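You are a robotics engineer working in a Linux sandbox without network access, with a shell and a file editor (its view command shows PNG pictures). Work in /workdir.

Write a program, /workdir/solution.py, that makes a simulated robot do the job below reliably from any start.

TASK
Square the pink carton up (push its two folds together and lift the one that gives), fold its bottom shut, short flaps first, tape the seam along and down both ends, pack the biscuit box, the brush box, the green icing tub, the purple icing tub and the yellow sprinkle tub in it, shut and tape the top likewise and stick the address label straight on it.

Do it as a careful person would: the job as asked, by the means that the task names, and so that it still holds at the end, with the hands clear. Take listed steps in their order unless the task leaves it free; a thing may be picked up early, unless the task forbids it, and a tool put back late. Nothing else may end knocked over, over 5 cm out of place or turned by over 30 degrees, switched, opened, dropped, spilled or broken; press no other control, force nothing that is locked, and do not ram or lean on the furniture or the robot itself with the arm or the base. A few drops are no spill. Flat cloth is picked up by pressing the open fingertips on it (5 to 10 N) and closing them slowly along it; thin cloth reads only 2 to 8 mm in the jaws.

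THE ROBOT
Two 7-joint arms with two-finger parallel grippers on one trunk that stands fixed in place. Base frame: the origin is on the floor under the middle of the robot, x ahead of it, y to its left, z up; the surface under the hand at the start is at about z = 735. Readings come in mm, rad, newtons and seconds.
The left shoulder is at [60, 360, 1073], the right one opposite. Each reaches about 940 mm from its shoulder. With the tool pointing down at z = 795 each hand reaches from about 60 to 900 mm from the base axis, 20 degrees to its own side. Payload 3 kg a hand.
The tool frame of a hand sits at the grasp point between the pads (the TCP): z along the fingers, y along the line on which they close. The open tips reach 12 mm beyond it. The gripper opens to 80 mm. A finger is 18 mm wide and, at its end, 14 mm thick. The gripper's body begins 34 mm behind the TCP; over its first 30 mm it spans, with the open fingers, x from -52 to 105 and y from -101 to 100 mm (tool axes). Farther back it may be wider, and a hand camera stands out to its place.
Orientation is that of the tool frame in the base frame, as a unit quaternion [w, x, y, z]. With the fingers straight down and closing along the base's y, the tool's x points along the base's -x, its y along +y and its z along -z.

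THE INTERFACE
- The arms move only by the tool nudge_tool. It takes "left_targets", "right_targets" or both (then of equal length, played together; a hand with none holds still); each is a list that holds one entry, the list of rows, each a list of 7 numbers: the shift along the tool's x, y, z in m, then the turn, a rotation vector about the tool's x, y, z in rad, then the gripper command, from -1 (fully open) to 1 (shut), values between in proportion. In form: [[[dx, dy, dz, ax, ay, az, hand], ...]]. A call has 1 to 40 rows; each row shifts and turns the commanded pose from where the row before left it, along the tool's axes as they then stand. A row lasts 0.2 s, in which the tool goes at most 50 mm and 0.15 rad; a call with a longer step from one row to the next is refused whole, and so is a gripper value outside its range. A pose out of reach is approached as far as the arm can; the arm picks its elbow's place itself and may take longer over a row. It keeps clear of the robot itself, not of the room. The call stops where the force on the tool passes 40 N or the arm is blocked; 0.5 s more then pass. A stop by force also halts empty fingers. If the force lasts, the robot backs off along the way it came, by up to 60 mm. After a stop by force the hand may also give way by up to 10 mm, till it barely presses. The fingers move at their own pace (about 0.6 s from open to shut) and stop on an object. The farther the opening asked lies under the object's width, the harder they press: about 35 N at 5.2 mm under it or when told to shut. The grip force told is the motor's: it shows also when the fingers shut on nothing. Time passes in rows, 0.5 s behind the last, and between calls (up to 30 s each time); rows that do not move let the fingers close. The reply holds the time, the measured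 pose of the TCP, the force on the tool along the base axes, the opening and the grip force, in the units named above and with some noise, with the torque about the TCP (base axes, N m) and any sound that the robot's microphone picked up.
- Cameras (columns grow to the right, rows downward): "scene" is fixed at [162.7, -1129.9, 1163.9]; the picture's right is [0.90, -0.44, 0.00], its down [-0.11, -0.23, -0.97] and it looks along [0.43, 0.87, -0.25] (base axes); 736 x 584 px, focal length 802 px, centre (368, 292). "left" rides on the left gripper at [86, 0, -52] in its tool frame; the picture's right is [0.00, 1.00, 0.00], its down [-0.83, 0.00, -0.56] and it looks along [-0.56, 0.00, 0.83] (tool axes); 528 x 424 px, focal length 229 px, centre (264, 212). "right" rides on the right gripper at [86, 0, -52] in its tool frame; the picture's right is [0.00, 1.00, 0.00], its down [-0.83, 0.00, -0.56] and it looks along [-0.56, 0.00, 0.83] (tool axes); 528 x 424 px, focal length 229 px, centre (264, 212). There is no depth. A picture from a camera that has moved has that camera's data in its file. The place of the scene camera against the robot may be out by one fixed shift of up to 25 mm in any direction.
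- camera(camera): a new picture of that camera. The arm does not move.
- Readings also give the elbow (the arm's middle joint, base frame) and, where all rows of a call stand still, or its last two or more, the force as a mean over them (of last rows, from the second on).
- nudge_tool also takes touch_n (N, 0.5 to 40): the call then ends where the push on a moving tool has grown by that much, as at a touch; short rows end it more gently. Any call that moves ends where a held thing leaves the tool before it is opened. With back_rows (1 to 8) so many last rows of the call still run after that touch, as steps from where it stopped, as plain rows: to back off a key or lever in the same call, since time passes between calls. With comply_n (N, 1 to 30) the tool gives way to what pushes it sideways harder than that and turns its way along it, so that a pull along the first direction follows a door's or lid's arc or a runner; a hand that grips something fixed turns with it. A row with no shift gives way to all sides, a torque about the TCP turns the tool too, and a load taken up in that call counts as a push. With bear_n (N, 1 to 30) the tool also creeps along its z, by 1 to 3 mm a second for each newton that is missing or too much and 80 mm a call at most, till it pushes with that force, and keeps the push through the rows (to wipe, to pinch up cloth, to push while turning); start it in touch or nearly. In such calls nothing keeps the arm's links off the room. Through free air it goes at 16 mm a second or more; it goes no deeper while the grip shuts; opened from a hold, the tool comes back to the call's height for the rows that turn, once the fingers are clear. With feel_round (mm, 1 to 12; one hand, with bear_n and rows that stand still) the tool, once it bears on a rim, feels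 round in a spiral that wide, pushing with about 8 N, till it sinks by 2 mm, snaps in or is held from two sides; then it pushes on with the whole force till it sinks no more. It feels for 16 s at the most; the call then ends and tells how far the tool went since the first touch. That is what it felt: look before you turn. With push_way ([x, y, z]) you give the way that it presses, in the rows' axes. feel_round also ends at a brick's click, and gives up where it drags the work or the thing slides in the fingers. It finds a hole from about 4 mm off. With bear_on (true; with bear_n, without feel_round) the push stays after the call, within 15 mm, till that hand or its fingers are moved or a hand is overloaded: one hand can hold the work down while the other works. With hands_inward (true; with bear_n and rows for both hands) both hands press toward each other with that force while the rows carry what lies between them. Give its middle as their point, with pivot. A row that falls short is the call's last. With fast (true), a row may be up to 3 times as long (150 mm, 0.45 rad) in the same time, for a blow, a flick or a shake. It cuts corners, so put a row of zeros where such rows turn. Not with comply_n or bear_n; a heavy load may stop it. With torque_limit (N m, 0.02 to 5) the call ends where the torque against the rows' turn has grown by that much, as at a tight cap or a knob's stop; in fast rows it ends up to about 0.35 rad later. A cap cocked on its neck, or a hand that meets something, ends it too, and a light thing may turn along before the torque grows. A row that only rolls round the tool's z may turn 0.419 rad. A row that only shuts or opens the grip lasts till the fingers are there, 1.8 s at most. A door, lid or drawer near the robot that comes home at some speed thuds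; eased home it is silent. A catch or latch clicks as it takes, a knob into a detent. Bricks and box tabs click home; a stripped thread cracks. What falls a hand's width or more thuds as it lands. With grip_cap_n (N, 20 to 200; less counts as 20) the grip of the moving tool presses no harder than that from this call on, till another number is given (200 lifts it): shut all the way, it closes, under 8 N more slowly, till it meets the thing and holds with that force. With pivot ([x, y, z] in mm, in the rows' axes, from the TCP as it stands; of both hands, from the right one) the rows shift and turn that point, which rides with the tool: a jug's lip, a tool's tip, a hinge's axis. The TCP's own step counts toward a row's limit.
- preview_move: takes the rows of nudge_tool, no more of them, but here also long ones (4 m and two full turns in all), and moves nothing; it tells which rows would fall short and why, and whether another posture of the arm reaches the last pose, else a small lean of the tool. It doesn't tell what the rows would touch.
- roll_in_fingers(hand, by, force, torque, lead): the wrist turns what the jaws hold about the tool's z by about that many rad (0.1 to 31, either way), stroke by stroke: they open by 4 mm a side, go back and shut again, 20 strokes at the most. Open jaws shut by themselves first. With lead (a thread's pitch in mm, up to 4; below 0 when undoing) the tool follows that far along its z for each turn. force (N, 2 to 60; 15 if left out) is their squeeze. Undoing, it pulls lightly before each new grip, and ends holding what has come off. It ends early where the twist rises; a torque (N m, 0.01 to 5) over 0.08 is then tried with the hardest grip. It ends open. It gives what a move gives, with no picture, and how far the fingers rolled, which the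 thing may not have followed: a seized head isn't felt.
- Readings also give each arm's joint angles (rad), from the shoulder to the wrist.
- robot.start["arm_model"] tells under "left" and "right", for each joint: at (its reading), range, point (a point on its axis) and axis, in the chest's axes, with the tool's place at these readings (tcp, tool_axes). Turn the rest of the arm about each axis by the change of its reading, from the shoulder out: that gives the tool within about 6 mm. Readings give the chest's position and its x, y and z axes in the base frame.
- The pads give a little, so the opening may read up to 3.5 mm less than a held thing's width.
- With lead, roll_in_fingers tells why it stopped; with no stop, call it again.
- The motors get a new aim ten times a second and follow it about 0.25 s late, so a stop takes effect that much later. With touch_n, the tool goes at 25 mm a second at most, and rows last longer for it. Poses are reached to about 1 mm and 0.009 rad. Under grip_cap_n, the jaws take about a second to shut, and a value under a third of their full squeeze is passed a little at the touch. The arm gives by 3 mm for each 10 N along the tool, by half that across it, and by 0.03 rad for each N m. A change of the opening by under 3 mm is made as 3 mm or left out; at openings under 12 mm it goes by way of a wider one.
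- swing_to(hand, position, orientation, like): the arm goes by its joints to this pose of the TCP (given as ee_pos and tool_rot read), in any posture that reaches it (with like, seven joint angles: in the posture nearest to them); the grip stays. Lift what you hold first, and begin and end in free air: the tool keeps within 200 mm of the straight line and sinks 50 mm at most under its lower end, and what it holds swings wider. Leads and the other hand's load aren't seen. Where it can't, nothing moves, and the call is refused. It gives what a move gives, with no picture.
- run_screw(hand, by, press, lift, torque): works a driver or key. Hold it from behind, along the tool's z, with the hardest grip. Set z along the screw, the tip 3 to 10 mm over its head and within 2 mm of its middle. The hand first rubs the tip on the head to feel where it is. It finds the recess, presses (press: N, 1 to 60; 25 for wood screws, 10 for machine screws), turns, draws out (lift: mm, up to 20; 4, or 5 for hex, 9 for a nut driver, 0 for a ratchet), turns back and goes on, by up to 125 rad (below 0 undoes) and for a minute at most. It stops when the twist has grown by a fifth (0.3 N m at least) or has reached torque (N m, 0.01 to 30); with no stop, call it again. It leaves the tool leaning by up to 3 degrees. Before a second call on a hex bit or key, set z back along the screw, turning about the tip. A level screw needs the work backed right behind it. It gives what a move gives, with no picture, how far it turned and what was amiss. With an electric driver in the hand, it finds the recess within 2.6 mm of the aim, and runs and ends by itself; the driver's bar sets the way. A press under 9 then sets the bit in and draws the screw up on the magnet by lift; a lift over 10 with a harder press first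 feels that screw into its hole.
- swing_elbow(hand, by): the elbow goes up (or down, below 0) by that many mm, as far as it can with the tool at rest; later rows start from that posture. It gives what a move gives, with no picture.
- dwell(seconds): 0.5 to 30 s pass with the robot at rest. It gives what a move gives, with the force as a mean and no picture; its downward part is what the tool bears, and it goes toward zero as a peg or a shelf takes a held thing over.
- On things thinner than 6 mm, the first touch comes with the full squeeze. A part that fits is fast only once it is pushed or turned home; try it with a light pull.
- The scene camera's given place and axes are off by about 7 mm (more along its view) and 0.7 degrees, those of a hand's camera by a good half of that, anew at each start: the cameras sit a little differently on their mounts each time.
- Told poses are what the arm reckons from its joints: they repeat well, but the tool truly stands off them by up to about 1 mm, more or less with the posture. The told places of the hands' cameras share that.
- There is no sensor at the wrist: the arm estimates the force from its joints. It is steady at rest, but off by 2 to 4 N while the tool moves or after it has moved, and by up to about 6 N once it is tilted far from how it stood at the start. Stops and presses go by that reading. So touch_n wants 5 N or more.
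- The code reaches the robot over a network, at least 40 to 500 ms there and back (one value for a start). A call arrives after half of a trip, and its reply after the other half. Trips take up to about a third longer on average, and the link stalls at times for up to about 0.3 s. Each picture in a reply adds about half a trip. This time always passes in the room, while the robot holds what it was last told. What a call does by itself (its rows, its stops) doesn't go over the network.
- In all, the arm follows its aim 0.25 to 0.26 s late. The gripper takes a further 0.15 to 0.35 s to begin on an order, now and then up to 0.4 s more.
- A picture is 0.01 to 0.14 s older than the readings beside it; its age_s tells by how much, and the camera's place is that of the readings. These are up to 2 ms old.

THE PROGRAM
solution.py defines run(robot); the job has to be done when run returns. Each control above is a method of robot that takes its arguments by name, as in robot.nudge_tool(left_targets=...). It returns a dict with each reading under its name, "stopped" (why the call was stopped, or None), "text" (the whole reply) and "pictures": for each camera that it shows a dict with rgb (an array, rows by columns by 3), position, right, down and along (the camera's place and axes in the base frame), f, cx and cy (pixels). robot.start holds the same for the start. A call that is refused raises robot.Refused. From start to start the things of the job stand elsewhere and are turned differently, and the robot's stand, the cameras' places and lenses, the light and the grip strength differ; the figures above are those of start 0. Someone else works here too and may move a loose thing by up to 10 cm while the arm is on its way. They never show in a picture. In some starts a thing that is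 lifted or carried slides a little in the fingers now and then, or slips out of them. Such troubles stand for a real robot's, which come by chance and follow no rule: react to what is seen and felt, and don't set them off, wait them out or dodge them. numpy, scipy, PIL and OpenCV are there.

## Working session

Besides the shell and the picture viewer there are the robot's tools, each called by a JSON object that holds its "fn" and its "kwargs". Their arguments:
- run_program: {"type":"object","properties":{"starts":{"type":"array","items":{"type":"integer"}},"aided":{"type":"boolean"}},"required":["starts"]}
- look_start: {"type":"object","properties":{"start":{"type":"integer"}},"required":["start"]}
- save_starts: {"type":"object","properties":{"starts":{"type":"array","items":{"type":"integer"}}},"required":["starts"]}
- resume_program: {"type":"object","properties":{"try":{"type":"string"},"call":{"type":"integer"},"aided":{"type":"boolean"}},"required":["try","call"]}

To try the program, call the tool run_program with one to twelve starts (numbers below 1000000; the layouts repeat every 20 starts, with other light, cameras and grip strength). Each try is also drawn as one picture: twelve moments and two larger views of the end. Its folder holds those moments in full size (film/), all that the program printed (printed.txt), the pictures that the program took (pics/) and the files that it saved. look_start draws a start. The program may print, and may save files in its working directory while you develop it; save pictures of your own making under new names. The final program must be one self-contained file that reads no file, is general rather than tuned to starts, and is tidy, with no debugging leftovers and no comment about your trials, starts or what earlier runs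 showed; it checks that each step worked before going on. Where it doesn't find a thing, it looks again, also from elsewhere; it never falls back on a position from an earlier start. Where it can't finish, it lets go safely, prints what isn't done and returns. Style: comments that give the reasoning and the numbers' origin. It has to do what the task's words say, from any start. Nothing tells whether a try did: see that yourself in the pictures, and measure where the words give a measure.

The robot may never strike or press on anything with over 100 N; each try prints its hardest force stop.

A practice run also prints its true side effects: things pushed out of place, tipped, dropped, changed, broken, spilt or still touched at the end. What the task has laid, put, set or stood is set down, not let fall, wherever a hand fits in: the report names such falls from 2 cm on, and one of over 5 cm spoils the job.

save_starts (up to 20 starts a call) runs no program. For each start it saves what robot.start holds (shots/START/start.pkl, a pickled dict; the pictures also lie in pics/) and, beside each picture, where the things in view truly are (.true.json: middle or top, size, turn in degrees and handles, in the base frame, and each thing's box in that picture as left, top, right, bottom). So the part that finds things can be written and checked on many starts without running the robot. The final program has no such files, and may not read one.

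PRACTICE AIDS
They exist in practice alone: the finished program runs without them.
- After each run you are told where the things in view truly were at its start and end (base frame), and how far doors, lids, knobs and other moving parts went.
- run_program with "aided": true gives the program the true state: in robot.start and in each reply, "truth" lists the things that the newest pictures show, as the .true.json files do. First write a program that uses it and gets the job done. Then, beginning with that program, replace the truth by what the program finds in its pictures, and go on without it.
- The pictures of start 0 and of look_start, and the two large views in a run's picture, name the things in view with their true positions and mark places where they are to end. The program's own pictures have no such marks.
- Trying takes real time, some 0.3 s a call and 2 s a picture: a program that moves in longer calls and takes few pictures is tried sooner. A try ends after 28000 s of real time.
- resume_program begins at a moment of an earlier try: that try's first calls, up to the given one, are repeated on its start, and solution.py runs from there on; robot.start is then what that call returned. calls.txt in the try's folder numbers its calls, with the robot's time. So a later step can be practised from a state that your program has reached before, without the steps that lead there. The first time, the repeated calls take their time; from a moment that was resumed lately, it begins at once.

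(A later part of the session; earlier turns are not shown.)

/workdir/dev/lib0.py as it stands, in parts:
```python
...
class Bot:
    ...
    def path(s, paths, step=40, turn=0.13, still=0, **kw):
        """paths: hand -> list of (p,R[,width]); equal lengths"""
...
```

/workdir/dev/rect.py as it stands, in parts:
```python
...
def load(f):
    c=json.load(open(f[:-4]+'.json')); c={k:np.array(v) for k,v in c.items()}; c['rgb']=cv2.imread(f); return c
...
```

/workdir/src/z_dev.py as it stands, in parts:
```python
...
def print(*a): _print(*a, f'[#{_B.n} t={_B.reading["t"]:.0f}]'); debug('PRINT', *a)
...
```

{"fn": "run_program", "kwargs": {"starts": [412,413,414,415,416,417,418,419,420,421,422,423]}}

```text
start 412: the program ran to its end; ended at 1228 s after 710 calls; force stops 0; side effects: none; picture: runs/091_start412/film.png
truly, at the start (base frame, mm): pink carton middle [548.0, 71.0, 737.0], turned -80.0 degrees; biscuit box middle [745.0, 45.0, 752.0], turned -90.0 degrees; pink carton inside top [504.0, 63.0, 813.0], turned -80.0 degrees; brush box middle [736.0, -158.0, 745.0], turned -98.0 degrees; green icing tub middle [635.0, -241.0, 753.0], turned -98.0 degrees; purple icing tub middle [546.0, 243.0, 753.0], turned 167.0 degrees; yellow sprinkle tub middle [845.0, 29.0, 753.0], turned 88.0 degrees; address label middle [770.0, 216.0, 810.0], turned -86.0 degrees; pink carton left wall middle [543.0, 100.0, 743.0], turned to 2.0 degrees (shut 90.0, open 0.0); pink carton left bottom flap middle [459.0, 86.0, 743.0], turned to 0.0 degrees (shut 90.0, open 0.0); pink carton left top flap middle [627.0, 114.0, 743.0], turned to 0.0 degrees (shut 90.0, open 0.0); pink carton right bottom flap middle [494.0, -121.0, 739.0], turned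 to -0.0 degrees (shut 90.0, open 0.0); pink carton front bottom flap middle [461.0, 56.0, 737.0], turned to 0.0 degrees (shut 90.0, open 0.0); pink carton back bottom flap middle [486.0, -92.0, 746.0], turned to 0.0 degrees (shut 90.0, open 0.0); pink carton front top flap middle [636.0, 85.0, 737.0], turned to 0.0 degrees (shut 90.0, open 0.0); pink carton right wall middle [578.0, -107.0, 739.0], turned to 2.0 degrees (shut 90.0, open 0.0)
truly, at the end (base frame, mm): pink carton middle [592.0, -29.0, 787.0], turned -91.0 degrees; address label middle [549.0, -21.0, 840.0], turned 178.0 degrees; pink carton right top flap middle [513.0, -97.0, 832.0], turned to 93.9 degrees (shut 90.0, open 0.0); pink carton right wall middle [512.0, -135.0, 787.0], turned to 89.3 degrees (shut 90.0, open 0.0); pink carton left top flap middle [517.0, 40.0, 832.0], turned to 92.8 degrees (shut 90.0, open 0.0); pink carton back top flap middle [476.0, -28.0, 838.0], turned to 90.1 degrees (shut 90.0, open 0.0); red tape gun middle [586.0, -403.0, 764.0], turned 9.0 degrees; pink carton front top flap middle [553.0, -28.0, 838.0], turned to 90.4 degrees (shut 90.0, open 0.0); pink carton left wall middle [517.0, 78.0, 787.0], turned to 89.3 degrees (shut 90.0, open 0.0); pink carton back wall middle [438.0, -28.0, 787.0], turned to 90.7 degrees (shut 90.0, open 0.0)
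truly, parts that move: pink carton left wall turns from 90 (shut) to 0 (open) degrees: 2 at the start, 2 to 135 on the way, 89.3 at the end; pink carton left bottom flap turns from 90 (shut) to 0 (open) degrees: 0 at the start, 0 to 152.2 on the way, 89.7 at the end; pink carton left top flap turns from 90 (shut) to 0 (open) degrees: 0 at the start, -123.4 to 154.3 on the way, 92.8 at the end; pink carton right bottom flap turns from 90 (shut) to 0 (open) degrees: -0 at the start, -0 to 151.7 on the way, 89.7 at the end; pink carton front bottom flap turns from 90 (shut) to 0 (open) degrees: 0 at the start, -101.4 to 90.4 on the way, 90 at the end; pink carton back bottom flap turns from 90 (shut) to 0 (open) degrees: 0 at the start, -100.9 to 90.4 on the way, 90 at the end; pink carton front top flap turns from 90 (shut) to 0 (open) degrees: 0 at the start, -123.6 to 90.5 on the way, 90.4 at the end; pink carton right wall turns from 90 (shut) to 0 (open) degrees: 2 at the start, 2 to 135 on the way, 89.3 at the end
While packing the green icing tub: the green icing tub has slipped out of the hand.
While packing the green icing tub: the green icing tub has slipped out of the hand.
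While packing the purple icing tub: the purple icing tub has slipped out of the hand.
While taping the top: the tape gun has slipped out of the hand.
The carton is packed, taped and labelled.

start 413: the program ran to its end; ended at 1230 s after 700 calls; force stops 0; side effects: none; picture: runs/091_start413/film.png
truly, at the start (base frame, mm): pink carton middle [526.0, -19.0, 737.0], turned -106.0 degrees; biscuit box middle [769.0, 68.0, 752.0], turned 90.0 degrees; pink carton inside top [483.0, -6.0, 813.0], turned -106.0 degrees; brush box middle [716.0, -93.0, 745.0], turned -103.0 degrees; green icing tub middle [666.0, -256.0, 753.0], turned -68.0 degrees; purple icing tub middle [544.0, 392.0, 753.0], turned -146.0 degrees; yellow sprinkle tub middle [416.0, 156.0, 753.0], turned 120.0 degrees; address label middle [711.0, 234.0, 810.0], turned -64.0 degrees; pink carton back wall middle [485.0, -163.0, 746.0], turned to 178.0 degrees (shut 90.0, open 0.0); pink carton back top flap middle [570.0, -187.0, 746.0], turned to 0.0 degrees (shut 90.0, open 0.0); pink carton right wall middle [477.0, -192.0, 739.0], turned to 2.0 degrees (shut 90.0, open 0.0); pink carton right top flap middle [558.0, -215.0, 739.0], turned to -0.0 degrees (shut 90.0, open 0.0); label feeder middle [734.0, 245.0, 772.0], turned -64.0 degrees; pink carton back bottom flap middle [399.0, -139.0, 746.0], turned to 0.0 degrees (shut 90.0, open 0.0); pink carton right bottom flap middle [395.0, -169.0, 739.0], turned to -0.0 degrees (shut 90.0, open 0.0); red tape gun middle [524.0, -388.0, 764.0], turned 7.0 degrees
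truly, at the end (base frame, mm): pink carton middle [552.0, -66.0, 787.0], turned -92.0 degrees; address label middle [513.0, -59.0, 840.0], turned 178.0 degrees; pink carton right top flap middle [472.0, -134.0, 831.0], turned to 94.7 degrees (shut 90.0, open 0.0); pink carton right wall middle [471.0, -172.0, 787.0], turned to 88.4 degrees (shut 90.0, open 0.0); pink carton front top flap middle [514.0, -65.0, 838.0], turned to 90.4 degrees (shut 90.0, open 0.0); pink carton back top flap middle [437.0, -65.0, 838.0], turned to 90.0 degrees (shut 90.0, open 0.0); red tape gun middle [523.0, -403.0, 764.0], turned 10.0 degrees; pink carton left top flap middle [479.0, 4.0, 832.0], turned to 93.2 degrees (shut 90.0, open 0.0); pink carton back wall middle [399.0, -64.0, 787.0], turned to 91.6 degrees (shut 90.0, open 0.0); pink carton left wall middle [480.0, 42.0, 787.0], turned to 88.4 degrees (shut 90.0, open 0.0)
truly, parts that move: pink carton back wall turns from 90 (shut) to 0 (open) degrees: 178 at the start, 45 to 178 on the way, 91.6 at the end; pink carton back top flap turns from 90 (shut) to 0 (open) degrees: 0 at the start, -124.9 to 90.5 on the way, 90 at the end; pink carton right wall turns from 90 (shut) to 0 (open) degrees: 2 at the start, 2 to 135 on the way, 88.4 at the end; pink carton right top flap turns from 90 (shut) to 0 (open) degrees: -0 at the start, -123.8 to 157.1 on the way, 94.7 at the end; pink carton back bottom flap turns from 90 (shut) to 0 (open) degrees: 0 at the start, -98.8 to 90.4 on the way, 90.1 at the end; pink carton right bottom flap turns from 90 (shut) to 0 (open) degrees: -0 at the start, -0 to 152.3 on the way, 89.7 at the end; pink carton front top flap turns from 90 (shut) to 0 (open) degrees: 0 at the start, -121.5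 to 90.5 on the way, 90.4 at the end; pink carton left bottom flap turns from 90 (shut) to 0 (open) degrees: 0 at the start, 0 to 153 on the way, 89.7 at the end
While packing the brush box: the hand meets something above the brush box.
While taping the top: the arms do not get into postures that suit.
While taping the top: the arms do not get into postures that suit.
The carton is packed, taped and labelled.

start 414: the program ran to its end; ended at 1092 s after 651 calls; force stops 0; side effects: none; picture: runs/091_start414/film.png
truly, at the start (base frame, mm): pink carton middle [415.0, 15.0, 737.0], turned -90.0 degrees; biscuit box middle [661.0, 51.0, 752.0], turned 150.0 degrees; pink carton inside top [370.0, 15.0, 813.0], turned -90.0 degrees; brush box middle [590.0, -120.0, 745.0], turned -90.0 degrees; green icing tub middle [623.0, -237.0, 753.0], turned -70.0 degrees; purple icing tub middle [318.0, 321.0, 753.0], turned -89.0 degrees; yellow sprinkle tub middle [319.0, 161.0, 753.0], turned 170.0 degrees; address label middle [530.0, 245.0, 810.0], turned -90.0 degrees; pink carton back top flap middle [504.0, -135.0, 746.0], turned to 0.0 degrees (shut 90.0, open 0.0); pink carton right top flap middle [500.0, -165.0, 739.0], turned to -0.0 degrees (shut 90.0, open 0.0); carton leaflet middle [769.0, -245.0, 868.0], turned -90.0 degrees; label feeder middle [556.0, 245.0, 772.0], turned -90.0 degrees; pink carton back wall middle [415.0, -135.0, 746.0], turned to 178.0 degrees (shut 90.0, open 0.0); pink carton right wall middle [415.0, -165.0, 739.0], turned to 2.0 degrees (shut 90.0, open 0.0); pink carton front top flap middle [504.0, 15.0, 737.0], turned to 0.0 degrees (shut 90.0, open 0.0); pink carton left top flap middle [500.0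, 45.0, 743.0], turned to 0.0 degrees (shut 90.0, open 0.0)
truly, at the end (base frame, mm): pink carton middle [526.0, -50.0, 787.0], turned -93.0 degrees; address label middle [484.0, -42.0, 840.0], turned 178.0 degrees; pink carton right top flap middle [445.0, -117.0, 832.0], turned to 93.4 degrees (shut 90.0, open 0.0); label feeder middle [555.0, 245.0, 772.0], turned -90.0 degrees; pink carton right wall middle [444.0, -155.0, 787.0], turned to 88.2 degrees (shut 90.0, open 0.0); red tape gun middle [456.0, -387.0, 764.0], turned 10.0 degrees; pink carton front top flap middle [488.0, -48.0, 838.0], turned to 90.4 degrees (shut 90.0, open 0.0); pink carton back top flap middle [411.0, -49.0, 838.0], turned to 90.1 degrees (shut 90.0, open 0.0); pink carton left top flap middle [453.0, 20.0, 831.0], turned to 95.5 degrees (shut 90.0, open 0.0); pink carton left wall middle [454.0, 58.0, 787.0], turned to 88.2 degrees (shut 90.0, open 0.0); carton leaflet middle [769.0, -245.0, 868.0], turned -90.0 degrees; pink carton back wall middle [372.0, -47.0, 787.0], turned to 91.8 degrees (shut 90.0, open 0.0)
truly, parts that move: pink carton back top flap turns from 90 (shut) to 0 (open) degrees: 0 at the start, -124.2 to 90.5 on the way, 90.1 at the end; pink carton right top flap turns from 90 (shut) to 0 (open) degrees: -0 at the start, -125.6 to 155.3 on the way, 93.4 at the end; pink carton back wall turns from 90 (shut) to 0 (open) degrees: 178 at the start, 45 to 178 on the way, 91.8 at the end; pink carton right wall turns from 90 (shut) to 0 (open) degrees: 2 at the start, 2 to 135 on the way, 88.2 at the end; pink carton front top flap turns from 90 (shut) to 0 (open) degrees: 0 at the start, -122.1 to 90.4 on the way, 90.4 at the end; pink carton left top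 flap turns from 90 (shut) to 0 (open) degrees: 0 at the start, -125.2 to 158.7 on the way, 95.5 at the end; pink carton right bottom flap turns from 90 (shut) to 0 (open) degrees: -0 at the start, -0 to 150.7 on the way, 89.7 at the end; pink carton left wall turns from 90 (shut) to 0 (open) degrees: 2 at the start, 2 to 135 on the way, 88.2 at the end
While packing the biscuit box: the biscuit box has slipped out of the hand.
The carton is packed, taped and labelled.

start 415: the program ran to its end; ended at 1018 s after 607 calls; force stops 0; side effects: none; picture: runs/091_start415/film.png
truly, at the start (base frame, mm): pink carton middle [465.0, 27.0, 737.0], turned -71.0 degrees; biscuit box middle [791.0, 139.0, 752.0], turned -87.0 degrees; pink carton inside top [423.0, 12.0, 813.0], turned -71.0 degrees; brush box middle [687.0, -148.0, 745.0], turned -91.0 degrees; green icing tub middle [700.0, 18.0, 753.0], turned -162.0 degrees; purple icing tub middle [416.0, 316.0, 753.0], turned 66.0 degrees; yellow sprinkle tub middle [632.0, 316.0, 753.0], turned 151.0 degrees; address label middle [619.0, 203.0, 810.0], turned -93.0 degrees; label feeder middle [645.0, 201.0, 772.0], turned -93.0 degrees; pink carton right top flap middle [605.0, -115.0, 739.0], turned to -0.0 degrees (shut 90.0, open 0.0); pink carton right wall middle [525.0, -143.0, 739.0], turned to 2.0 degrees (shut 90.0, open 0.0); pink carton back top flap middle [599.0, -85.0, 746.0], turned to 0.0 degrees (shut 90.0, open 0.0); pink carton left top flap middle [536.0, 83.0, 743.0], turned to 0.0 degrees (shut 90.0, open 0.0); pink carton back wall middle [515.0, -115.0, 746.0], turned to 178.0 degrees (shut 90.0, open 0.0); red tape gun middle [551.0, -381.0, 764.0], turned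 3.0 degrees; carton leaflet middle [869.0, -237.0, 868.0], turned -84.0 degrees
truly, at the end (base frame, mm): pink carton middle [521.0, -35.0, 787.0], turned -92.0 degrees; address label middle [480.0, -28.0, 840.0], turned 178.0 degrees; pink carton right top flap middle [441.0, -103.0, 832.0], turned to 92.6 degrees (shut 90.0, open 0.0); pink carton right wall middle [440.0, -141.0, 787.0], turned to 88.5 degrees (shut 90.0, open 0.0); pink carton front top flap middle [483.0, -34.0, 838.0], turned to 90.5 degrees (shut 90.0, open 0.0); red tape gun middle [564.0, -399.0, 764.0], turned -6.0 degrees; pink carton left top flap middle [448.0, 35.0, 831.0], turned to 94.6 degrees (shut 90.0, open 0.0); pink carton back top flap middle [406.0, -34.0, 838.0], turned to 90.1 degrees (shut 90.0, open 0.0); label feeder middle [645.0, 201.0, 772.0], turned -93.0 degrees; pink carton left wall middle [448.0, 73.0, 787.0], turned to 88.5 degrees (shut 90.0, open 0.0)
truly, parts that move: pink carton right top flap turns from 90 (shut) to 0 (open) degrees: -0 at the start, -121.7 to 153.9 on the way, 92.6 at the end; pink carton right wall turns from 90 (shut) to 0 (open) degrees: 2 at the start, 2 to 135 on the way, 88.5 at the end; pink carton back top flap turns from 90 (shut) to 0 (open) degrees: 0 at the start, -124 to 90.5 on the way, 90.1 at the end; pink carton left top flap turns from 90 (shut) to 0 (open) degrees: 0 at the start, -125.4 to 157.3 on the way, 94.6 at the end; pink carton back wall turns from 90 (shut) to 0 (open) degrees: 178 at the start, 45 to 178 on the way, 91.5 at the end; pink carton right bottom flap turns from 90 (shut) to 0 (open) degrees: -0 at the start, -0 to 152.1 on the way, 89.7 at the end; pink carton back bottom flap turns from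 90 (shut) to 0 (open) degrees: 0 at the start, -99.3 to 90.4 on the way, 90.1 at the end; pink carton left wall turns from 90 (shut) to 0 (open) degrees: 2 at the start, 2 to 135 on the way, 88.5 at the end
While packing the yellow sprinkle tub: the yellow sprinkle tub has been moved.
While taping the top: the tape gun has slipped out of the hand.
The carton is packed, taped and labelled.

start 416: the program ran to its end; ended at 1064 s after 576 calls; force stops 0; side effects: none; picture: runs/091_start416/film.png
truly, at the start (base frame, mm): pink carton middle [503.0, 76.0, 737.0], turned -100.0 degrees; biscuit box middle [702.0, 145.0, 752.0], turned 80.0 degrees; pink carton inside top [459.0, 84.0, 813.0], turned -100.0 degrees; brush box middle [689.0, -49.0, 745.0], turned -99.0 degrees; green icing tub middle [655.0, -196.0, 753.0], turned -29.0 degrees; purple icing tub middle [492.0, 252.0, 753.0], turned 63.0 degrees; yellow sprinkle tub middle [506.0, 416.0, 753.0], turned -74.0 degrees; address label middle [665.0, 294.0, 810.0], turned -102.0 degrees; pink carton back wall middle [477.0, -72.0, 746.0], turned to 178.0 degrees (shut 90.0, open 0.0); pink carton right wall middle [472.0, -101.0, 739.0], turned to 2.0 degrees (shut 90.0, open 0.0); pink carton back top flap middle [565.0, -87.0, 746.0], turned to 0.0 degrees (shut 90.0, open 0.0); pink carton back bottom flap middle [390.0, -56.0, 746.0], turned to 0.0 degrees (shut 90.0, open 0.0); pink carton right top flap middle [556.0, -116.0, 739.0], turned to -0.0 degrees (shut 90.0, open 0.0); pink carton right bottom flap middle [388.0, -87.0, 739.0], turned to -0.0 degrees (shut 90.0, open 0.0); pink carton left wall middle [508.0, 106.0, 743.0], turned to 2.0 degrees (shut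 90.0, open 0.0); pink carton front top flap middle [591.0, 61.0, 737.0], turned to 0.0 degrees (shut 90.0, open 0.0)
truly, at the end (base frame, mm): pink carton middle [516.0, -29.0, 787.0], turned -91.0 degrees; address label middle [474.0, -21.0, 840.0], turned 180.0 degrees; pink carton right top flap middle [438.0, -99.0, 831.0], turned to 94.5 degrees (shut 90.0, open 0.0); red tape gun middle [487.0, -345.0, 764.0], turned 11.0 degrees; pink carton right wall middle [438.0, -137.0, 787.0], turned to 88.3 degrees (shut 90.0, open 0.0); pink carton front top flap middle [478.0, -28.0, 838.0], turned to 90.4 degrees (shut 90.0, open 0.0); pink carton left top flap middle [441.0, 39.0, 831.0], turned to 94.3 degrees (shut 90.0, open 0.0); pink carton back top flap middle [401.0, -32.0, 838.0], turned to 90.1 degrees (shut 90.0, open 0.0); pink carton left wall middle [440.0, 77.0, 787.0], turned to 88.3 degrees (shut 90.0, open 0.0); label feeder middle [690.0, 289.0, 772.0], turned -102.0 degrees
truly, parts that move: pink carton back wall turns from 90 (shut) to 0 (open) degrees: 178 at the start, 45 to 178 on the way, 91.7 at the end; pink carton right wall turns from 90 (shut) to 0 (open) degrees: 2 at the start, 2 to 135 on the way, 88.3 at the end; pink carton back top flap turns from 90 (shut) to 0 (open) degrees: 0 at the start, -123.6 to 90.5 on the way, 90.1 at the end; pink carton back bottom flap turns from 90 (shut) to 0 (open) degrees: 0 at the start, -101.1 to 90.4 on the way, 90.1 at the end; pink carton right top flap turns from 90 (shut) to 0 (open) degrees: -0 at the start, -124.2 to 156.8 on the way, 94.5 at the end; pink carton right bottom flap turns from 90 (shut) to 0 (open) degrees: -0 at the start, -0 to 152.6 on the way, 89.7 at the end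; pink carton left wall turns from 90 (shut) to 0 (open) degrees: 2 at the start, 2 to 135 on the way, 88.3 at the end; pink carton front top flap turns from 90 (shut) to 0 (open) degrees: 0 at the start, -123 to 90.5 on the way, 90.4 at the end
The carton is packed, taped and labelled.

start 417: the program ran to its end; ended at 669 s after 342 calls; force stops 0; side effects: none; picture: runs/091_start417/film.png
truly, at the start (base frame, mm): biscuit box middle [807.0, 80.0, 752.0], turned -101.0 degrees; pink carton inside top [600.0, 49.0, 813.0], turned -99.0 degrees; brush box middle [802.0, -70.0, 745.0], turned -102.0 degrees; green icing tub middle [792.0, -231.0, 753.0], turned -81.0 degrees; purple icing tub middle [619.0, 227.0, 753.0], turned 41.0 degrees; yellow sprinkle tub middle [536.0, 241.0, 753.0], turned 32.0 degrees; address label middle [748.0, 239.0, 810.0], turned -72.0 degrees; pink carton left bottom flap middle [564.0, 85.0, 743.0], turned to 0.0 degrees (shut 90.0, open 0.0); pink carton right bottom flap middle [533.0, -123.0, 739.0], turned to -0.0 degrees (shut 90.0, open 0.0); pink carton front bottom flap middle [556.0, 55.0, 737.0], turned to 0.0 degrees (shut 90.0, open 0.0); pink carton back bottom flap middle [533.0, -93.0, 746.0], turned to 0.0 degrees (shut 90.0, open 0.0); pink carton right wall middle [616.0, -136.0, 739.0], turned to 2.0 degrees (shut 90.0, open 0.0); pink carton back wall middle [621.0, -106.0, 746.0], turned to 178.0 degrees (shut 90.0, open 0.0); pink carton left wall middle [648.0, 72.0, 743.0], turned to 2.0 degrees (shut 90.0, open 0.0); label feeder middle [773.0, 247.0, 772.0], turned -72.0 degrees; pink carton right top flap middle [700.0, -149.0, 739.0], turned to -0.0 degrees (shut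 90.0, open 0.0)
truly, at the end (base frame, mm): pink carton middle [649.0, -54.0, 787.0], turned -92.0 degrees; biscuit box middle [807.0, 80.0, 752.0], turned -101.0 degrees; pink carton inside top [572.0, -52.0, 743.0], turned -92.0 degrees; brush box middle [802.0, -70.0, 745.0], turned -102.0 degrees; green icing tub middle [610.0, -75.0, 759.0], turned -22.0 degrees; purple icing tub middle [619.0, 227.0, 753.0], turned 41.0 degrees; yellow sprinkle tub middle [536.0, 241.0, 753.0], turned 32.0 degrees; address label middle [748.0, 239.0, 810.0], turned -72.0 degrees; pink carton left top flap middle [574.0, 88.0, 846.0], turned to -72.2 degrees (shut 90.0, open 0.0); pink carton right top flap middle [570.0, -198.0, 847.0], turned to -71.1 degrees (shut 90.0, open 0.0); pink carton left wall middle [575.0, 52.0, 787.0], turned to 87.9 degrees (shut 90.0, open 0.0); label feeder middle [773.0, 247.0, 772.0], turned -72.0 degrees; pink carton back top flap middle [459.0, -55.0, 850.0], turned to -71.9 degrees (shut 90.0, open 0.0); pink carton right wall middle [569.0, -162.0, 787.0], turned to 87.9 degrees (shut 90.0, open 0.0); pink carton front top flap middle [685.0, -55.0, 851.0], turned to -70.0 degrees (shut 90.0, open 0.0); pink carton back wall middle [495.0, -56.0, 787.0], turned to 92.1 degrees (shut 90.0, open 0.0)
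truly, parts that move: pink carton left bottom flap turns from 90 (shut) to 0 (open) degrees: 0 at the start, 0 to 152.4 on the way, 89.9 at the end; pink carton right bottom flap turns from 90 (shut) to 0 (open) degrees: -0 at the start, -0 to 152.6 on the way, 89.9 at the end; pink carton front bottom flap turns from 90 (shut) to 0 (open) degrees: 0 at the start, -100.3 to 90.4 on the way, 90.2 at the end; pink carton back bottom flap turns from 90 (shut) to 0 (open) degrees: 0 at the start, -99.2 to 90.4 on the way, 90.1 at the end; pink carton right wall turns from 90 (shut) to 0 (open) degrees: 2 at the start, 2 to 135 on the way, 87.9 at the end; pink carton back wall turns from 90 (shut) to 0 (open) degrees: 178 at the start, 45 to 178 on the way, 92.1 at the end; pink carton left wall turns from 90 (shut) to 0 (open) degrees: 2 at the start, 2 to 135 on the way, 87.9 at the end; pink carton right top flap turns from 90 (shut) to 0 (open) degrees: -0 at the start, -123.5 to -0 on the way, -71.1 at the end
While finding the things: not found: biscuit box.
While packing the purple icing tub: stopped (left hand): the arm was blocked; the commanded pose is now the measured one.
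While packing the purple icing tub: stopped (left hand): the arm was blocked (forearm on something outside); the commanded pose is now the measured one.
While packing the purple icing tub: stopped in row 2 (left hand): the arm was blocked; the commanded pose is now the measured one.
While packing the purple icing tub: stopped (left hand): the arm was blocked; the commanded pose is now the measured one.
While packing the purple icing tub: stopped (left hand): the arm was blocked (forearm on something outside); the commanded pose is now the measured one.
While packing the purple icing tub: stopped in row 4 (left hand): the arm was blocked (forearm on something outside); the commanded pose is now the measured one.
While packing the purple icing tub: stopped (left hand): the arm was blocked; the commanded pose is now the measured one.
While packing the purple icing tub: stopped (left hand): the arm was blocked; the commanded pose is now the measured one.
Not done: packing the purple icing tub, packing the yellow sprinkle tub, packing the biscuit box, packing the brush box, folding the top shut, taping the top, sticking the label on.
While clearing the hands: stopped (left hand): the arm was blocked (forearm on something outside); the commanded pose is now the measured one.

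start 418: the program ran to its end; ended at 1333 s after 659 calls; force stops 0; side effects: none; picture: runs/091_start418/film.png
truly, at the start (base frame, mm): pink carton middle [507.0, -26.0, 737.0], turned -92.0 degrees; biscuit box middle [736.0, 146.0, 752.0], turned 76.0 degrees; pink carton inside top [462.0, -25.0, 813.0], turned -92.0 degrees; brush box middle [713.0, -104.0, 745.0], turned -96.0 degrees; green icing tub middle [726.0, -247.0, 753.0], turned -1.0 degrees; purple icing tub middle [403.0, 214.0, 753.0], turned -36.0 degrees; yellow sprinkle tub middle [437.0, 345.0, 753.0], turned -63.0 degrees; address label middle [551.0, 240.0, 810.0], turned -113.0 degrees; label feeder middle [575.0, 230.0, 772.0], turned -113.0 degrees; carton leaflet middle [882.0, -239.0, 868.0], turned -87.0 degrees; pink carton back top flap middle [590.0, -180.0, 746.0], turned to 0.0 degrees (shut 90.0, open 0.0); pink carton right top flap middle [585.0, -210.0, 739.0], turned to -0.0 degrees (shut 90.0, open 0.0); red tape gun middle [560.0, -368.0, 764.0], turned 6.0 degrees; pink carton back wall middle [501.0, -176.0, 746.0], turned to 178.0 degrees (shut 90.0, open 0.0); pink carton right wall middle [500.0, -207.0, 739.0], turned to 2.0 degrees (shut 90.0, open 0.0); pink carton front top flap middle [596.0, -30.0, 737.0], turned to 0.0 degrees (shut 90.0, open 0.0)
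truly, at the end (base frame, mm): pink carton middle [525.0, -61.0, 787.0], turned -93.0 degrees; address label middle [486.0, -53.0, 840.0], turned 177.0 degrees; pink carton right top flap middle [444.0, -128.0, 832.0], turned to 93.1 degrees (shut 90.0, open 0.0); pink carton right wall middle [443.0, -167.0, 787.0], turned to 88.1 degrees (shut 90.0, open 0.0); pink carton front top flap middle [487.0, -59.0, 838.0], turned to 90.4 degrees (shut 90.0, open 0.0); label feeder middle [575.0, 230.0, 772.0], turned -113.0 degrees; pink carton back top flap middle [410.0, -60.0, 838.0], turned to 90.0 degrees (shut 90.0, open 0.0); red tape gun middle [564.0, -369.0, 764.0], turned 6.0 degrees; pink carton left top flap middle [453.0, 9.0, 831.0], turned to 94.9 degrees (shut 90.0, open 0.0); pink carton left wall middle [453.0, 47.0, 787.0], turned to 88.1 degrees (shut 90.0, open 0.0); pink carton back wall middle [371.0, -59.0, 787.0], turned to 91.9 degrees (shut 90.0, open 0.0)
truly, parts that move: pink carton back top flap turns from 90 (shut) to 0 (open) degrees: 0 at the start, -127.4 to 90.4 on the way, 90 at the end; pink carton right top flap turns from 90 (shut) to 0 (open) degrees: -0 at the start, -124.5 to 154.4 on the way, 93.1 at the end; pink carton back wall turns from 90 (shut) to 0 (open) degrees: 178 at the start, 45 to 178 on the way, 91.9 at the end; pink carton right wall turns from 90 (shut) to 0 (open) degrees: 2 at the start, 2 to 135 on the way, 88.1 at the end; pink carton front top flap turns from 90 (shut) to 0 (open) degrees: 0 at the start, -121.9 to 90.5 on the way, 90.4 at the end; pink carton right bottom flap turns from 90 (shut) to 0 (open) degrees: -0 at the start, -0 to 152.6 on the way, 89.7 at the end; pink carton back bottom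 flap turns from 90 (shut) to 0 (open) degrees: 0 at the start, -100.2 to 90.4 on the way, 90 at the end; pink carton left wall turns from 90 (shut) to 0 (open) degrees: 2 at the start, 2 to 135 on the way, 88.1 at the end
While packing the purple icing tub: the purple icing tub has slipped out of the hand.
While packing the yellow sprinkle tub: the yellow sprinkle tub has been moved.
While packing the biscuit box: the biscuit box has slipped out of the hand.
The carton is packed, taped and labelled.

start 419: the program ran to its end; ended at 1256 s after 587 calls; force stops 0; side effects: none; picture: runs/091_start419/film.png
truly, at the start (base frame, mm): pink carton middle [490.0, 55.0, 737.0], turned -81.0 degrees; biscuit box middle [749.0, 93.0, 752.0], turned 101.0 degrees; pink carton inside top [446.0, 48.0, 813.0], turned -81.0 degrees; brush box middle [660.0, 215.0, 745.0], turned 176.0 degrees; green icing tub middle [748.0, -41.0, 753.0], turned 87.0 degrees; purple icing tub middle [399.0, 284.0, 753.0], turned -175.0 degrees; yellow sprinkle tub middle [519.0, 215.0, 753.0], turned -54.0 degrees; address label middle [601.0, 339.0, 810.0], turned -76.0 degrees; pink carton back top flap middle [602.0, -79.0, 746.0], turned to 0.0 degrees (shut 90.0, open 0.0); red tape gun middle [561.0, -264.0, 764.0], turned 16.0 degrees; pink carton right wall middle [519.0, -123.0, 739.0], turned to 2.0 degrees (shut 90.0, open 0.0); pink carton back wall middle [514.0, -93.0, 746.0], turned to 178.0 degrees (shut 90.0, open 0.0); carton leaflet middle [952.0, -163.0, 868.0], turned -95.0 degrees; pink carton front top flap middle [578.0, 69.0, 737.0], turned to 0.0 degrees (shut 90.0, open 0.0); pink carton right bottom flap middle [435.0, -136.0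, 739.0], turned to -0.0 degrees (shut 90.0, open 0.0); pink carton back bottom flap middle [426.0, -107.0, 746.0], turned to 0.0 degrees (shut 90.0, open 0.0)
truly, at the end (base frame, mm): pink carton middle [522.0, -51.0, 787.0], turned -94.0 degrees; address label middle [483.0, -47.0, 840.0], turned 176.0 degrees; pink carton right top flap middle [440.0, -117.0, 832.0], turned to 93.9 degrees (shut 90.0, open 0.0); pink carton right wall middle [438.0, -155.0, 787.0], turned to 88.1 degrees (shut 90.0, open 0.0); pink carton front top flap middle [484.0, -48.0, 838.0], turned to 90.4 degrees (shut 90.0, open 0.0); red tape gun middle [568.0, -267.0, 764.0], turned 14.0 degrees; label feeder middle [626.0, 346.0, 772.0], turned -76.0 degrees; pink carton back top flap middle [407.0, -48.0, 838.0], turned to 90.0 degrees (shut 90.0, open 0.0); pink carton left top flap middle [451.0, 20.0, 832.0], turned to 93.7 degrees (shut 90.0, open 0.0); pink carton left wall middle [453.0, 58.0, 787.0], turned to 88.1 degrees (shut 90.0, open 0.0); pink carton back wall middle [369.0, -46.0, 787.0], turned to 91.9 degrees (shut 90.0, open 0.0)
truly, parts that move: pink carton back top flap turns from 90 (shut) to 0 (open) degrees: 0 at the start, -124.5 to 90.5 on the way, 90 at the end; pink carton right wall turns from 90 (shut) to 0 (open) degrees: 2 at the start, 2 to 135 on the way, 88.1 at the end; pink carton back wall turns from 90 (shut) to 0 (open) degrees: 178 at the start, 45 to 178 on the way, 91.9 at the end; pink carton front top flap turns from 90 (shut) to 0 (open) degrees: 0 at the start, -123.3 to 90.4 on the way, 90.4 at the end; pink carton right bottom flap turns from 90 (shut) to 0 (open) degrees: -0 at the start, -0 to 152.8 on the way, 89.7 at the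 end; pink carton back bottom flap turns from 90 (shut) to 0 (open) degrees: 0 at the start, -99.7 to 90.4 on the way, 90 at the end; pink carton left wall turns from 90 (shut) to 0 (open) degrees: 2 at the start, 2 to 135 on the way, 88.1 at the end; pink carton left top flap turns from 90 (shut) to 0 (open) degrees: 0 at the start, -125.5 to 155.7 on the way, 93.7 at the end
The carton is packed, taped and labelled.

start 420: the program ran to its end; ended at 1193 s after 664 calls; force stops 0; side effects: parcel gun on the floor; picture: runs/091_start420/film.png
truly, at the start (base frame, mm): pink carton middle [586.0, -56.0, 737.0], turned -108.0 degrees; biscuit box middle [786.0, 44.0, 752.0], turned -62.0 degrees; pink carton inside top [544.0, -42.0, 813.0], turned -108.0 degrees; brush box middle [792.0, -124.0, 745.0], turned -71.0 degrees; green icing tub middle [753.0, -253.0, 753.0], turned -94.0 degrees; purple icing tub middle [564.0, 355.0, 753.0], turned -59.0 degrees; yellow sprinkle tub middle [658.0, 207.0, 753.0], turned 126.0 degrees; address label middle [811.0, 202.0, 810.0], turned -84.0 degrees; pink carton back top flap middle [625.0, -226.0, 746.0], turned to 0.0 degrees (shut 90.0, open 0.0); pink carton right top flap middle [612.0, -253.0, 739.0], turned to -0.0 degrees (shut 90.0, open 0.0); red tape gun middle [636.0, -384.0, 764.0], turned 3.0 degrees; pink carton back wall middle [540.0, -199.0, 746.0], turned to 178.0 degrees (shut 90.0, open 0.0); pink carton right wall middle [531.0, -227.0, 739.0], turned to 2.0 degrees (shut 90.0, open 0.0); pink carton front top flap middle [671.0, -83.0, 737.0], turned to 0.0 degrees (shut 90.0, open 0.0); pink carton left top flap middle [676.0, -53.0, 743.0], turned to 0.0 degrees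 (shut 90.0, open 0.0); pink carton back bottom flap middle [456.0, -171.0, 746.0], turned to 0.0 degrees (shut 90.0, open 0.0)
truly, at the end (base frame, mm): pink carton middle [589.0, -52.0, 787.0], turned -92.0 degrees; address label middle [548.0, -45.0, 840.0], turned 178.0 degrees; pink carton right top flap middle [509.0, -119.0, 832.0], turned to 92.6 degrees (shut 90.0, open 0.0); pink carton right wall middle [508.0, -157.0, 787.0], turned to 88.8 degrees (shut 90.0, open 0.0); pink carton back top flap middle [473.0, -51.0, 838.0], turned to 90.1 degrees (shut 90.0, open 0.0); pink carton front top flap middle [551.0, -50.0, 838.0], turned to 90.4 degrees (shut 90.0, open 0.0); pink carton left top flap middle [515.0, 18.0, 832.0], turned to 93.1 degrees (shut 90.0, open 0.0); pink carton left wall middle [515.0, 56.0, 787.0], turned to 88.8 degrees (shut 90.0, open 0.0); pink carton back wall middle [435.0, -50.0, 787.0], turned to 91.2 degrees (shut 90.0, open 0.0)
truly, parts that move: pink carton back top flap turns from 90 (shut) to 0 (open) degrees: 0 at the start, -125.2 to 90.4 on the way, 90.1 at the end; pink carton right top flap turns from 90 (shut) to 0 (open) degrees: -0 at the start, -123.7 to 154.2 on the way, 92.6 at the end; pink carton back wall turns from 90 (shut) to 0 (open) degrees: 178 at the start, 45 to 178 on the way, 91.2 at the end; pink carton right wall turns from 90 (shut) to 0 (open) degrees: 2 at the start, 2 to 135 on the way, 88.8 at the end; pink carton front top flap turns from 90 (shut) to 0 (open) degrees: 0 at the start, -121.9 to 90.5 on the way, 90.4 at the end; pink carton left top flap turns from 90 (shut) to 0 (open) degrees: 0 at the start, -124.4 to 154.7 on the way, 93.1 at the end; pink carton back bottom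 flap turns from 90 (shut) to 0 (open) degrees: 0 at the start, -100 to 90.4 on the way, 90 at the end; pink carton right bottom flap turns from 90 (shut) to 0 (open) degrees: -0 at the start, -0 to 151.7 on the way, 89.7 at the end
While packing the green icing tub: the green icing tub has slipped out of the hand.
While packing the green icing tub: the green icing tub has slipped out of the hand.
While taping the top: the tape gun has slipped out of the hand.
The tape gun has been dropped and is not seen, so it is not put back.
The carton is packed, taped and labelled.

start 421: the program ran to its end; ended at 1067 s after 591 calls; force stops 0; side effects: none; picture: runs/091_start421/film.png
truly, at the start (base frame, mm): pink carton middle [438.0, 55.0, 737.0], turned -83.0 degrees; biscuit box middle [682.0, 77.0, 752.0], turned 6.0 degrees; pink carton inside top [394.0, 49.0, 813.0], turned -83.0 degrees; brush box middle [627.0, 213.0, 745.0], turned 7.0 degrees; green icing tub middle [693.0, -2.0, 753.0], turned 65.0 degrees; purple icing tub middle [404.0, 297.0, 753.0], turned -7.0 degrees; yellow sprinkle tub middle [389.0, 447.0, 753.0], turned 109.0 degrees; address label middle [575.0, 345.0, 810.0], turned -108.0 degrees; pink carton back wall middle [457.0, -93.0, 746.0], turned to 178.0 degrees (shut 90.0, open 0.0); pink carton back top flap middle [545.0, -82.0, 746.0], turned to 0.0 degrees (shut 90.0, open 0.0); pink carton right wall middle [461.0, -124.0, 739.0], turned to 2.0 degrees (shut 90.0, open 0.0); pink carton back bottom flap middle [369.0, -105.0, 746.0], turned to 0.0 degrees (shut 90.0, open 0.0); pink carton front top flap middle [526.0, 67.0, 737.0], turned to 0.0 degrees (shut 90.0, open 0.0); pink carton left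 wall middle [434.0, 85.0, 743.0], turned to 2.0 degrees (shut 90.0, open 0.0); pink carton right bottom flap middle [377.0, -134.0, 739.0], turned to -0.0 degrees (shut 90.0, open 0.0); pink carton left top flap middle [518.0, 96.0, 743.0], turned to 0.0 degrees (shut 90.0, open 0.0)
truly, at the end (base frame, mm): pink carton middle [528.0, -14.0, 787.0], turned -91.0 degrees; address label middle [486.0, -5.0, 840.0], turned 180.0 degrees; pink carton right top flap middle [449.0, -83.0, 833.0], turned to 91.7 degrees (shut 90.0, open 0.0); red tape gun middle [525.0, -266.0, 764.0], turned 13.0 degrees; label feeder middle [599.0, 337.0, 772.0], turned -108.0 degrees; pink carton left top flap middle [454.0, 55.0, 831.0], turned to 94.2 degrees (shut 90.0, open 0.0); pink carton right wall middle [449.0, -121.0, 787.0], turned to 88.2 degrees (shut 90.0, open 0.0); pink carton left wall middle [454.0, 93.0, 787.0], turned to 88.2 degrees (shut 90.0, open 0.0); pink carton front top flap middle [490.0, -13.0, 838.0], turned to 90.4 degrees (shut 90.0, open 0.0); pink carton back top flap middle [413.0, -16.0, 838.0], turned to 90.0 degrees (shut 90.0, open 0.0)
truly, parts that move: pink carton back wall turns from 90 (shut) to 0 (open) degrees: 178 at the start, 45.1 to 178 on the way, 91.8 at the end; pink carton back top flap turns from 90 (shut) to 0 (open) degrees: 0 at the start, -124.2 to 90.4 on the way, 90 at the end; pink carton right wall turns from 90 (shut) to 0 (open) degrees: 2 at the start, 2 to 134.9 on the way, 88.2 at the end; pink carton back bottom flap turns from 90 (shut) to 0 (open) degrees: 0 at the start, -100.6 to 90.4 on the way, 90 at the end; pink carton front top flap turns from 90 (shut) to 0 (open) degrees: 0 at the start, -120.8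 to 90.5 on the way, 90.4 at the end; pink carton left wall turns from 90 (shut) to 0 (open) degrees: 2 at the start, 2 to 134.9 on the way, 88.2 at the end; pink carton right bottom flap turns from 90 (shut) to 0 (open) degrees: -0 at the start, -0 to 152.5 on the way, 89.7 at the end; pink carton left top flap turns from 90 (shut) to 0 (open) degrees: 0 at the start, -123.6 to 156.6 on the way, 94.2 at the end
The carton is packed, taped and labelled.

start 422: the program ran to its end; ended at 1059 s after 585 calls; force stops 0; side effects: none; picture: runs/091_start422/film.png
truly, at the start (base frame, mm): pink carton middle [515.0, 115.0, 737.0], turned -90.0 degrees; biscuit box middle [782.0, 221.0, 752.0], turned -108.0 degrees; pink carton inside top [470.0, 115.0, 813.0], turned -90.0 degrees; brush box middle [704.0, -9.0, 745.0], turned -72.0 degrees; green icing tub middle [723.0, -145.0, 753.0], turned 170.0 degrees; purple icing tub middle [518.0, 286.0, 753.0], turned -159.0 degrees; yellow sprinkle tub middle [407.0, 414.0, 753.0], turned -58.0 degrees; address label middle [630.0, 345.0, 810.0], turned -90.0 degrees; carton leaflet middle [869.0, -145.0, 868.0], turned -90.0 degrees; pink carton right top flap middle [600.0, -65.0, 739.0], turned to -0.0 degrees (shut 90.0, open 0.0); pink carton back top flap middle [604.0, -35.0, 746.0], turned to 0.0 degrees (shut 90.0, open 0.0); red tape gun middle [554.0, -286.0, 764.0], turned 10.0 degrees; pink carton right wall middle [515.0, -65.0, 739.0], turned to 2.0 degrees (shut 90.0, open 0.0); pink carton back wall middle [515.0, -35.0, 746.0], turned to 178.0 degrees (shut 90.0, open 0.0); label feeder middle [656.0, 345.0, 772.0], turned -90.0 degrees; pink carton right bottom flap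 middle [430.0, -65.0, 739.0], turned to -0.0 degrees (shut 90.0, open 0.0)
truly, at the end (base frame, mm): pink carton middle [588.0, -32.0, 787.0], turned -92.0 degrees; address label middle [545.0, -24.0, 840.0], turned 177.0 degrees; pink carton right top flap middle [507.0, -100.0, 832.0], turned to 93.8 degrees (shut 90.0, open 0.0); pink carton right wall middle [507.0, -138.0, 787.0], turned to 87.9 degrees (shut 90.0, open 0.0); red tape gun middle [554.0, -288.0, 764.0], turned 9.0 degrees; pink carton back top flap middle [472.0, -33.0, 838.0], turned to 90.0 degrees (shut 90.0, open 0.0); pink carton left top flap middle [515.0, 37.0, 831.0], turned to 94.6 degrees (shut 90.0, open 0.0); pink carton front top flap middle [550.0, -31.0, 838.0], turned to 90.4 degrees (shut 90.0, open 0.0); label feeder middle [656.0, 345.0, 772.0], turned -90.0 degrees; pink carton left wall middle [515.0, 75.0, 787.0], turned to 87.9 degrees (shut 90.0, open 0.0); pink carton back wall middle [434.0, -31.0, 787.0], turned to 92.1 degrees (shut 90.0, open 0.0)
truly, parts that move: pink carton right top flap turns from 90 (shut) to 0 (open) degrees: -0 at the start, -122.9 to 156.1 on the way, 93.8 at the end; pink carton back top flap turns from 90 (shut) to 0 (open) degrees: 0 at the start, -123.7 to 90.5 on the way, 90 at the end; pink carton right wall turns from 90 (shut) to 0 (open) degrees: 2 at the start, 2 to 135 on the way, 87.9 at the end; pink carton back wall turns from 90 (shut) to 0 (open) degrees: 178 at the start, 45 to 178 on the way, 92.1 at the end; pink carton right bottom flap turns from 90 (shut) to 0 (open) degrees: -0 at the start, -0 to 152.4 on the way, 89.7 at the end; pink carton back bottom flap turns from 90 (shut) to 0 (open) degrees: 0 at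 the start, -100.2 to 90.4 on the way, 90 at the end; pink carton left wall turns from 90 (shut) to 0 (open) degrees: 2 at the start, 2 to 135 on the way, 87.9 at the end; pink carton left bottom flap turns from 90 (shut) to 0 (open) degrees: 0 at the start, 0 to 154.6 on the way, 89.7 at the end
The carton is packed, taped and labelled.

start 423: the program ran to its end; ended at 1118 s after 567 calls; force stops 0; side effects: none; picture: runs/091_start423/film.png
truly, at the start (base frame, mm): pink carton middle [575.0, 47.0, 737.0], turned -108.0 degrees; biscuit box middle [783.0, 119.0, 752.0], turned 71.0 degrees; pink carton inside top [532.0, 60.0, 813.0], turned -108.0 degrees; brush box middle [743.0, -155.0, 745.0], turned -101.0 degrees; green icing tub middle [659.0, -251.0, 753.0], turned -113.0 degrees; purple icing tub middle [682.0, 390.0, 753.0], turned -175.0 degrees; yellow sprinkle tub middle [530.0, 249.0, 753.0], turned 26.0 degrees; address label middle [728.0, 268.0, 810.0], turned -99.0 degrees; pink carton right top flap middle [601.0, -150.0, 739.0], turned to -0.0 degrees (shut 90.0, open 0.0); pink carton back top flap middle [614.0, -123.0, 746.0], turned to 0.0 degrees (shut 90.0, open 0.0); red tape gun middle [611.0, -379.0, 764.0], turned 4.0 degrees; pink carton right wall middle [520.0, -125.0, 739.0], turned to 2.0 degrees (shut 90.0, open 0.0); pink carton back wall middle [529.0, -96.0, 746.0], turned to 178.0 degrees (shut 90.0, open 0.0); pink carton right bottom flap middle [439.0, -99.0, 739.0], turned to -0.0 degrees (shut 90.0, open 0.0); pink carton back bottom flap middle [445.0, -69.0, 746.0], turned to 0.0 degrees (shut 90.0, open 0.0); label feeder middle [754.0, 264.0, 772.0], turned -99.0 degrees
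truly, at the end (base frame, mm): pink carton middle [589.0, -20.0, 787.0], turned -94.0 degrees; address label middle [545.0, -10.0, 840.0], turned 176.0 degrees; pink carton right top flap middle [505.0, -86.0, 831.0], turned to 95.1 degrees (shut 90.0, open 0.0); pink carton right wall middle [504.0, -124.0, 787.0], turned to 87.6 degrees (shut 90.0, open 0.0); pink carton left top flap middle [518.0, 51.0, 833.0], turned to 91.9 degrees (shut 90.0, open 0.0); pink carton left wall middle [520.0, 90.0, 787.0], turned to 87.6 degrees (shut 90.0, open 0.0); red tape gun middle [606.0, -381.0, 764.0], turned 3.0 degrees; pink carton back top flap middle [473.0, -17.0, 838.0], turned to 90.1 degrees (shut 90.0, open 0.0); pink carton front top flap middle [551.0, -17.0, 838.0], turned to 90.3 degrees (shut 90.0, open 0.0)
truly, parts that move: pink carton right top flap turns from 90 (shut) to 0 (open) degrees: -0 at the start, -124.5 to 158 on the way, 95.1 at the end; pink carton back top flap turns from 90 (shut) to 0 (open) degrees: 0 at the start, -124.4 to 90.5 on the way, 90.1 at the end; pink carton right wall turns from 90 (shut) to 0 (open) degrees: 2 at the start, 2 to 135 on the way, 87.6 at the end; pink carton back wall turns from 90 (shut) to 0 (open) degrees: 178 at the start, 45 to 178 on the way, 92.4 at the end; pink carton right bottom flap turns from 90 (shut) to 0 (open) degrees: -0 at the start, -0 to 152.9 on the way, 89.7 at the end; pink carton back bottom flap turns from 90 (shut) to 0 (open) degrees: 0 at the start, -100.4 to 90.4 on the way, 90 at the end; pink carton front top flap turns from 90 (shut) to 0 (open) degrees: 0 at the start, -123.5 to 90.4 on the way, 90.3 at the end; pink carton left bottom flap turns from 90 (shut) to 0 (open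) degrees: 0 at the start, 0 to 151.8 on the way, 89.7 at the end
The carton is packed, taped and labelled.
```

```bash
cd /workdir; ls runs/091_start417; sed -n '270,345p' runs/091_start417/calls.txt | tr '\n' ';' | cut -c1-2500; echo; cat > /tmp/cams.py <<'E'
import sys,glob,json,os,numpy as np
run,a,z=sys.argv[1],int(sys.argv[2]),int(sys.argv[3])
for f in sorted(glob.glob(f'/workdir/runs/{run}/pics/*.json')):
    n=int(os.path.basename(f)[:3])
    if a<=n<=z and 'true' not in f and 'scene' not in f:
        c=json.load(open(f)); al,dn,r=map(np.array,(c['along'],c['down'],c['right']))
        z_=0.83*al-0.56*dn; x_=-0.56*al-0.83*dn
        print(os.path.basename(f)[:-5],(np.array(c['position'])-86*x_+52*z_).round(),'z',z_.round(2),'x',x_.round(2))
E
python3 /tmp/cams.py 091_start417 270 400
```

```text
calls.txt
film
film.png
pics
printed.txt
solution.py
270 537.7 s camera;271 538.1 s camera;272 541.5 s nudge_tool;273 546.4 s nudge_tool;274 550.1 s dwell;275 553.7 s nudge_tool;276 553.9 s camera;277 554.2 s camera;278 554.6 s camera;279 559.9 s swing_to;280 561.5 s nudge_tool;281 563.4 s swing_to;282 564.4 s nudge_tool;283 564.6 s camera;284 566.5 s nudge_tool;285 566.7 s camera;286 568.4 s nudge_tool;287 568.6 s camera;288 569.6 s nudge_tool;289 572.1 s nudge_tool;290 574.5 s nudge_tool;291 577.5 s nudge_tool;292 579.5 s swing_to;293 579.7 s camera;294 580.1 s camera;295 580.5 s camera;296 582.2 s nudge_tool;297 583.8 s nudge_tool;298 586.5 s nudge_tool;299 588.6 s nudge_tool;300 590.7 s nudge_tool;301 592.2 s nudge_tool;302 592.5 s camera;303 596.5 s swing_to;304 598.3 s nudge_tool;305 602.1 s swing_to;306 603.9 s swing_to;307 606.2 s swing_to;308 610.3 s swing_to;309 610.6 s camera;310 611.0 s camera;311 611.3 s camera;312 615.3 s swing_to;313 617.9 s swing_to;314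 618.1 s camera;315 618.5 s camera;316 621.6 s swing_to;317 625.9 s swing_to;318 626.8 s nudge_tool;319 627.1 s camera;320 629.1 s nudge_tool;321 630.9 s swing_to;322 632.7 s swing_to;323 634.9 s swing_to;324 637.4 s swing_to;325 642.1 s swing_to;326 642.3 s camera;327 642.7 s camera;328 643.0 s camera;329 647.3 s swing_to;330 649.8 s swing_to;331 650.0 s camera;332 650.3 s camera;333 653.5 s swing_to;334 657.8 s swing_to;335 658.7 s nudge_tool;336 658.9 s camera;337 660.4 s nudge_tool;338 662.1 s swing_to;339 663.2 s swing_to;340 664.5 s swing_to;341 666.5 s swing_to;342 668.9 s swing_to;

273_left [ 570.  129. 1034.] z [ 0.03 -0.91 -0.42] x [-0.02  0.42 -0.91]
274_right [ 584. -217. 1035.] z [-0.03  0.91 -0.42] x [ 0.02 -0.42 -0.91]
282_left [ 570.  119. 1026.] z [ 0.   -0.91 -0.42] x [-0.   -0.42  0.91]
283_right [ 571. -228. 1026.] z [ 0.    0.91 -0.43] x [0.   0.43 0.91]
288_left [683.  41. 972.] z [-0.21  0.   -0.98] x [ 0.98 -0.02 -0.21]
289_right [ 464. -151.  973.] z [ 0.21 -0.01 -0.98] x [-0.98  0.02 -0.21]
295_left [ 686.  -20. 1026.] z [-0.21  0.01 -0.98] x [ 0.98 -0.01 -0.21]
296_right [ 462.  -93. 1026.] z [ 0.21 -0.   -0.98] x [-0.98  0.02 -0.21]
301_left [576. 144. 969.] z [-0.01 -0.21 -0.98] x [ 0.02  0.98 -0.21]
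302_right [ 571. -256.  969.] z [ 0.01  0.21 -0.98] x [-0.02 -0.98 -0.21]
308_left [ 577.   86. 1020.] z [ 0.   -0.21 -0.98] x [ 0.01  0.98 -0.21]
309_right [ 573. -197. 1021.] z [ 0.01  0.21 -0.98] x [-0.02 -0.98 -0.21]
314_right [ 721. -229. 1012.] z [ 0.17 -0.3  -0.94] x [ 0.46 -0.82  0.34]
316_right [ 796. -228.  911.] z [ 0.16 -0.3  -0.94] x [ 0.46 -0.82  0.34]
318_right [ 795. -228.  817.] z [ 0.17 -0.29 -0.94] x [ 0.47 -0.82  0.34]
325_left [ 580.  420. 1200.] z [ 0. -0. -1.] x [-1.  0. -0.]
326_right [ 610.  -71. 1000.] z [ 0.33 -0.24 -0.91] x [0.94 0.06 0.33]
333_right [ 609.  -67. 1000.] z [ 0.34 -0.24 -0.91] x [0.94 0.07 0.33]
342_left [ 480.  300. 1141.] z [ 0.01 -0.01 -1.  ] x [-1.   -0.   -0.01]
343_right [ 480. -300. 1140.] z [ 0.01  0.   -1.  ] x [-1.   -0.   -0.01]
346_left [ 553.  135. 1110.] z [ 0.   -0.01 -1.  ] x [-0.34  0.94 -0.01]
347_right [ 554. -245. 1111.] z [ 0.  0. -1.] x [-0.34 -0.94 -0.  ]
351_left [ 621.  229. 1012.] z [ 0.29 -0.17 -0.94] x [ 0.81 -0.48  0.33]
359_left [ 480.  299. 1140.] z [ 0.01  0.   -1.  ] x [-1.    0.   -0.01]
360_right [ 480. -300. 1140.] z [ 0.01 -0.   -1.  ] x [-1.   -0.   -0.01]
363_left [ 553.  135. 1110.] z [ 0.01 -0.   -1.  ] x [-0.34  0.94 -0.01]
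364_right [ 554. -245. 1110.] z [ 0.    0.01 -1.  ] x [-0.35 -0.94 -0.01]
368_left [ 622.  229. 1012.] z [ 0.3  -0.17 -0.94] x [ 0.81 -0.48  0.34]
```

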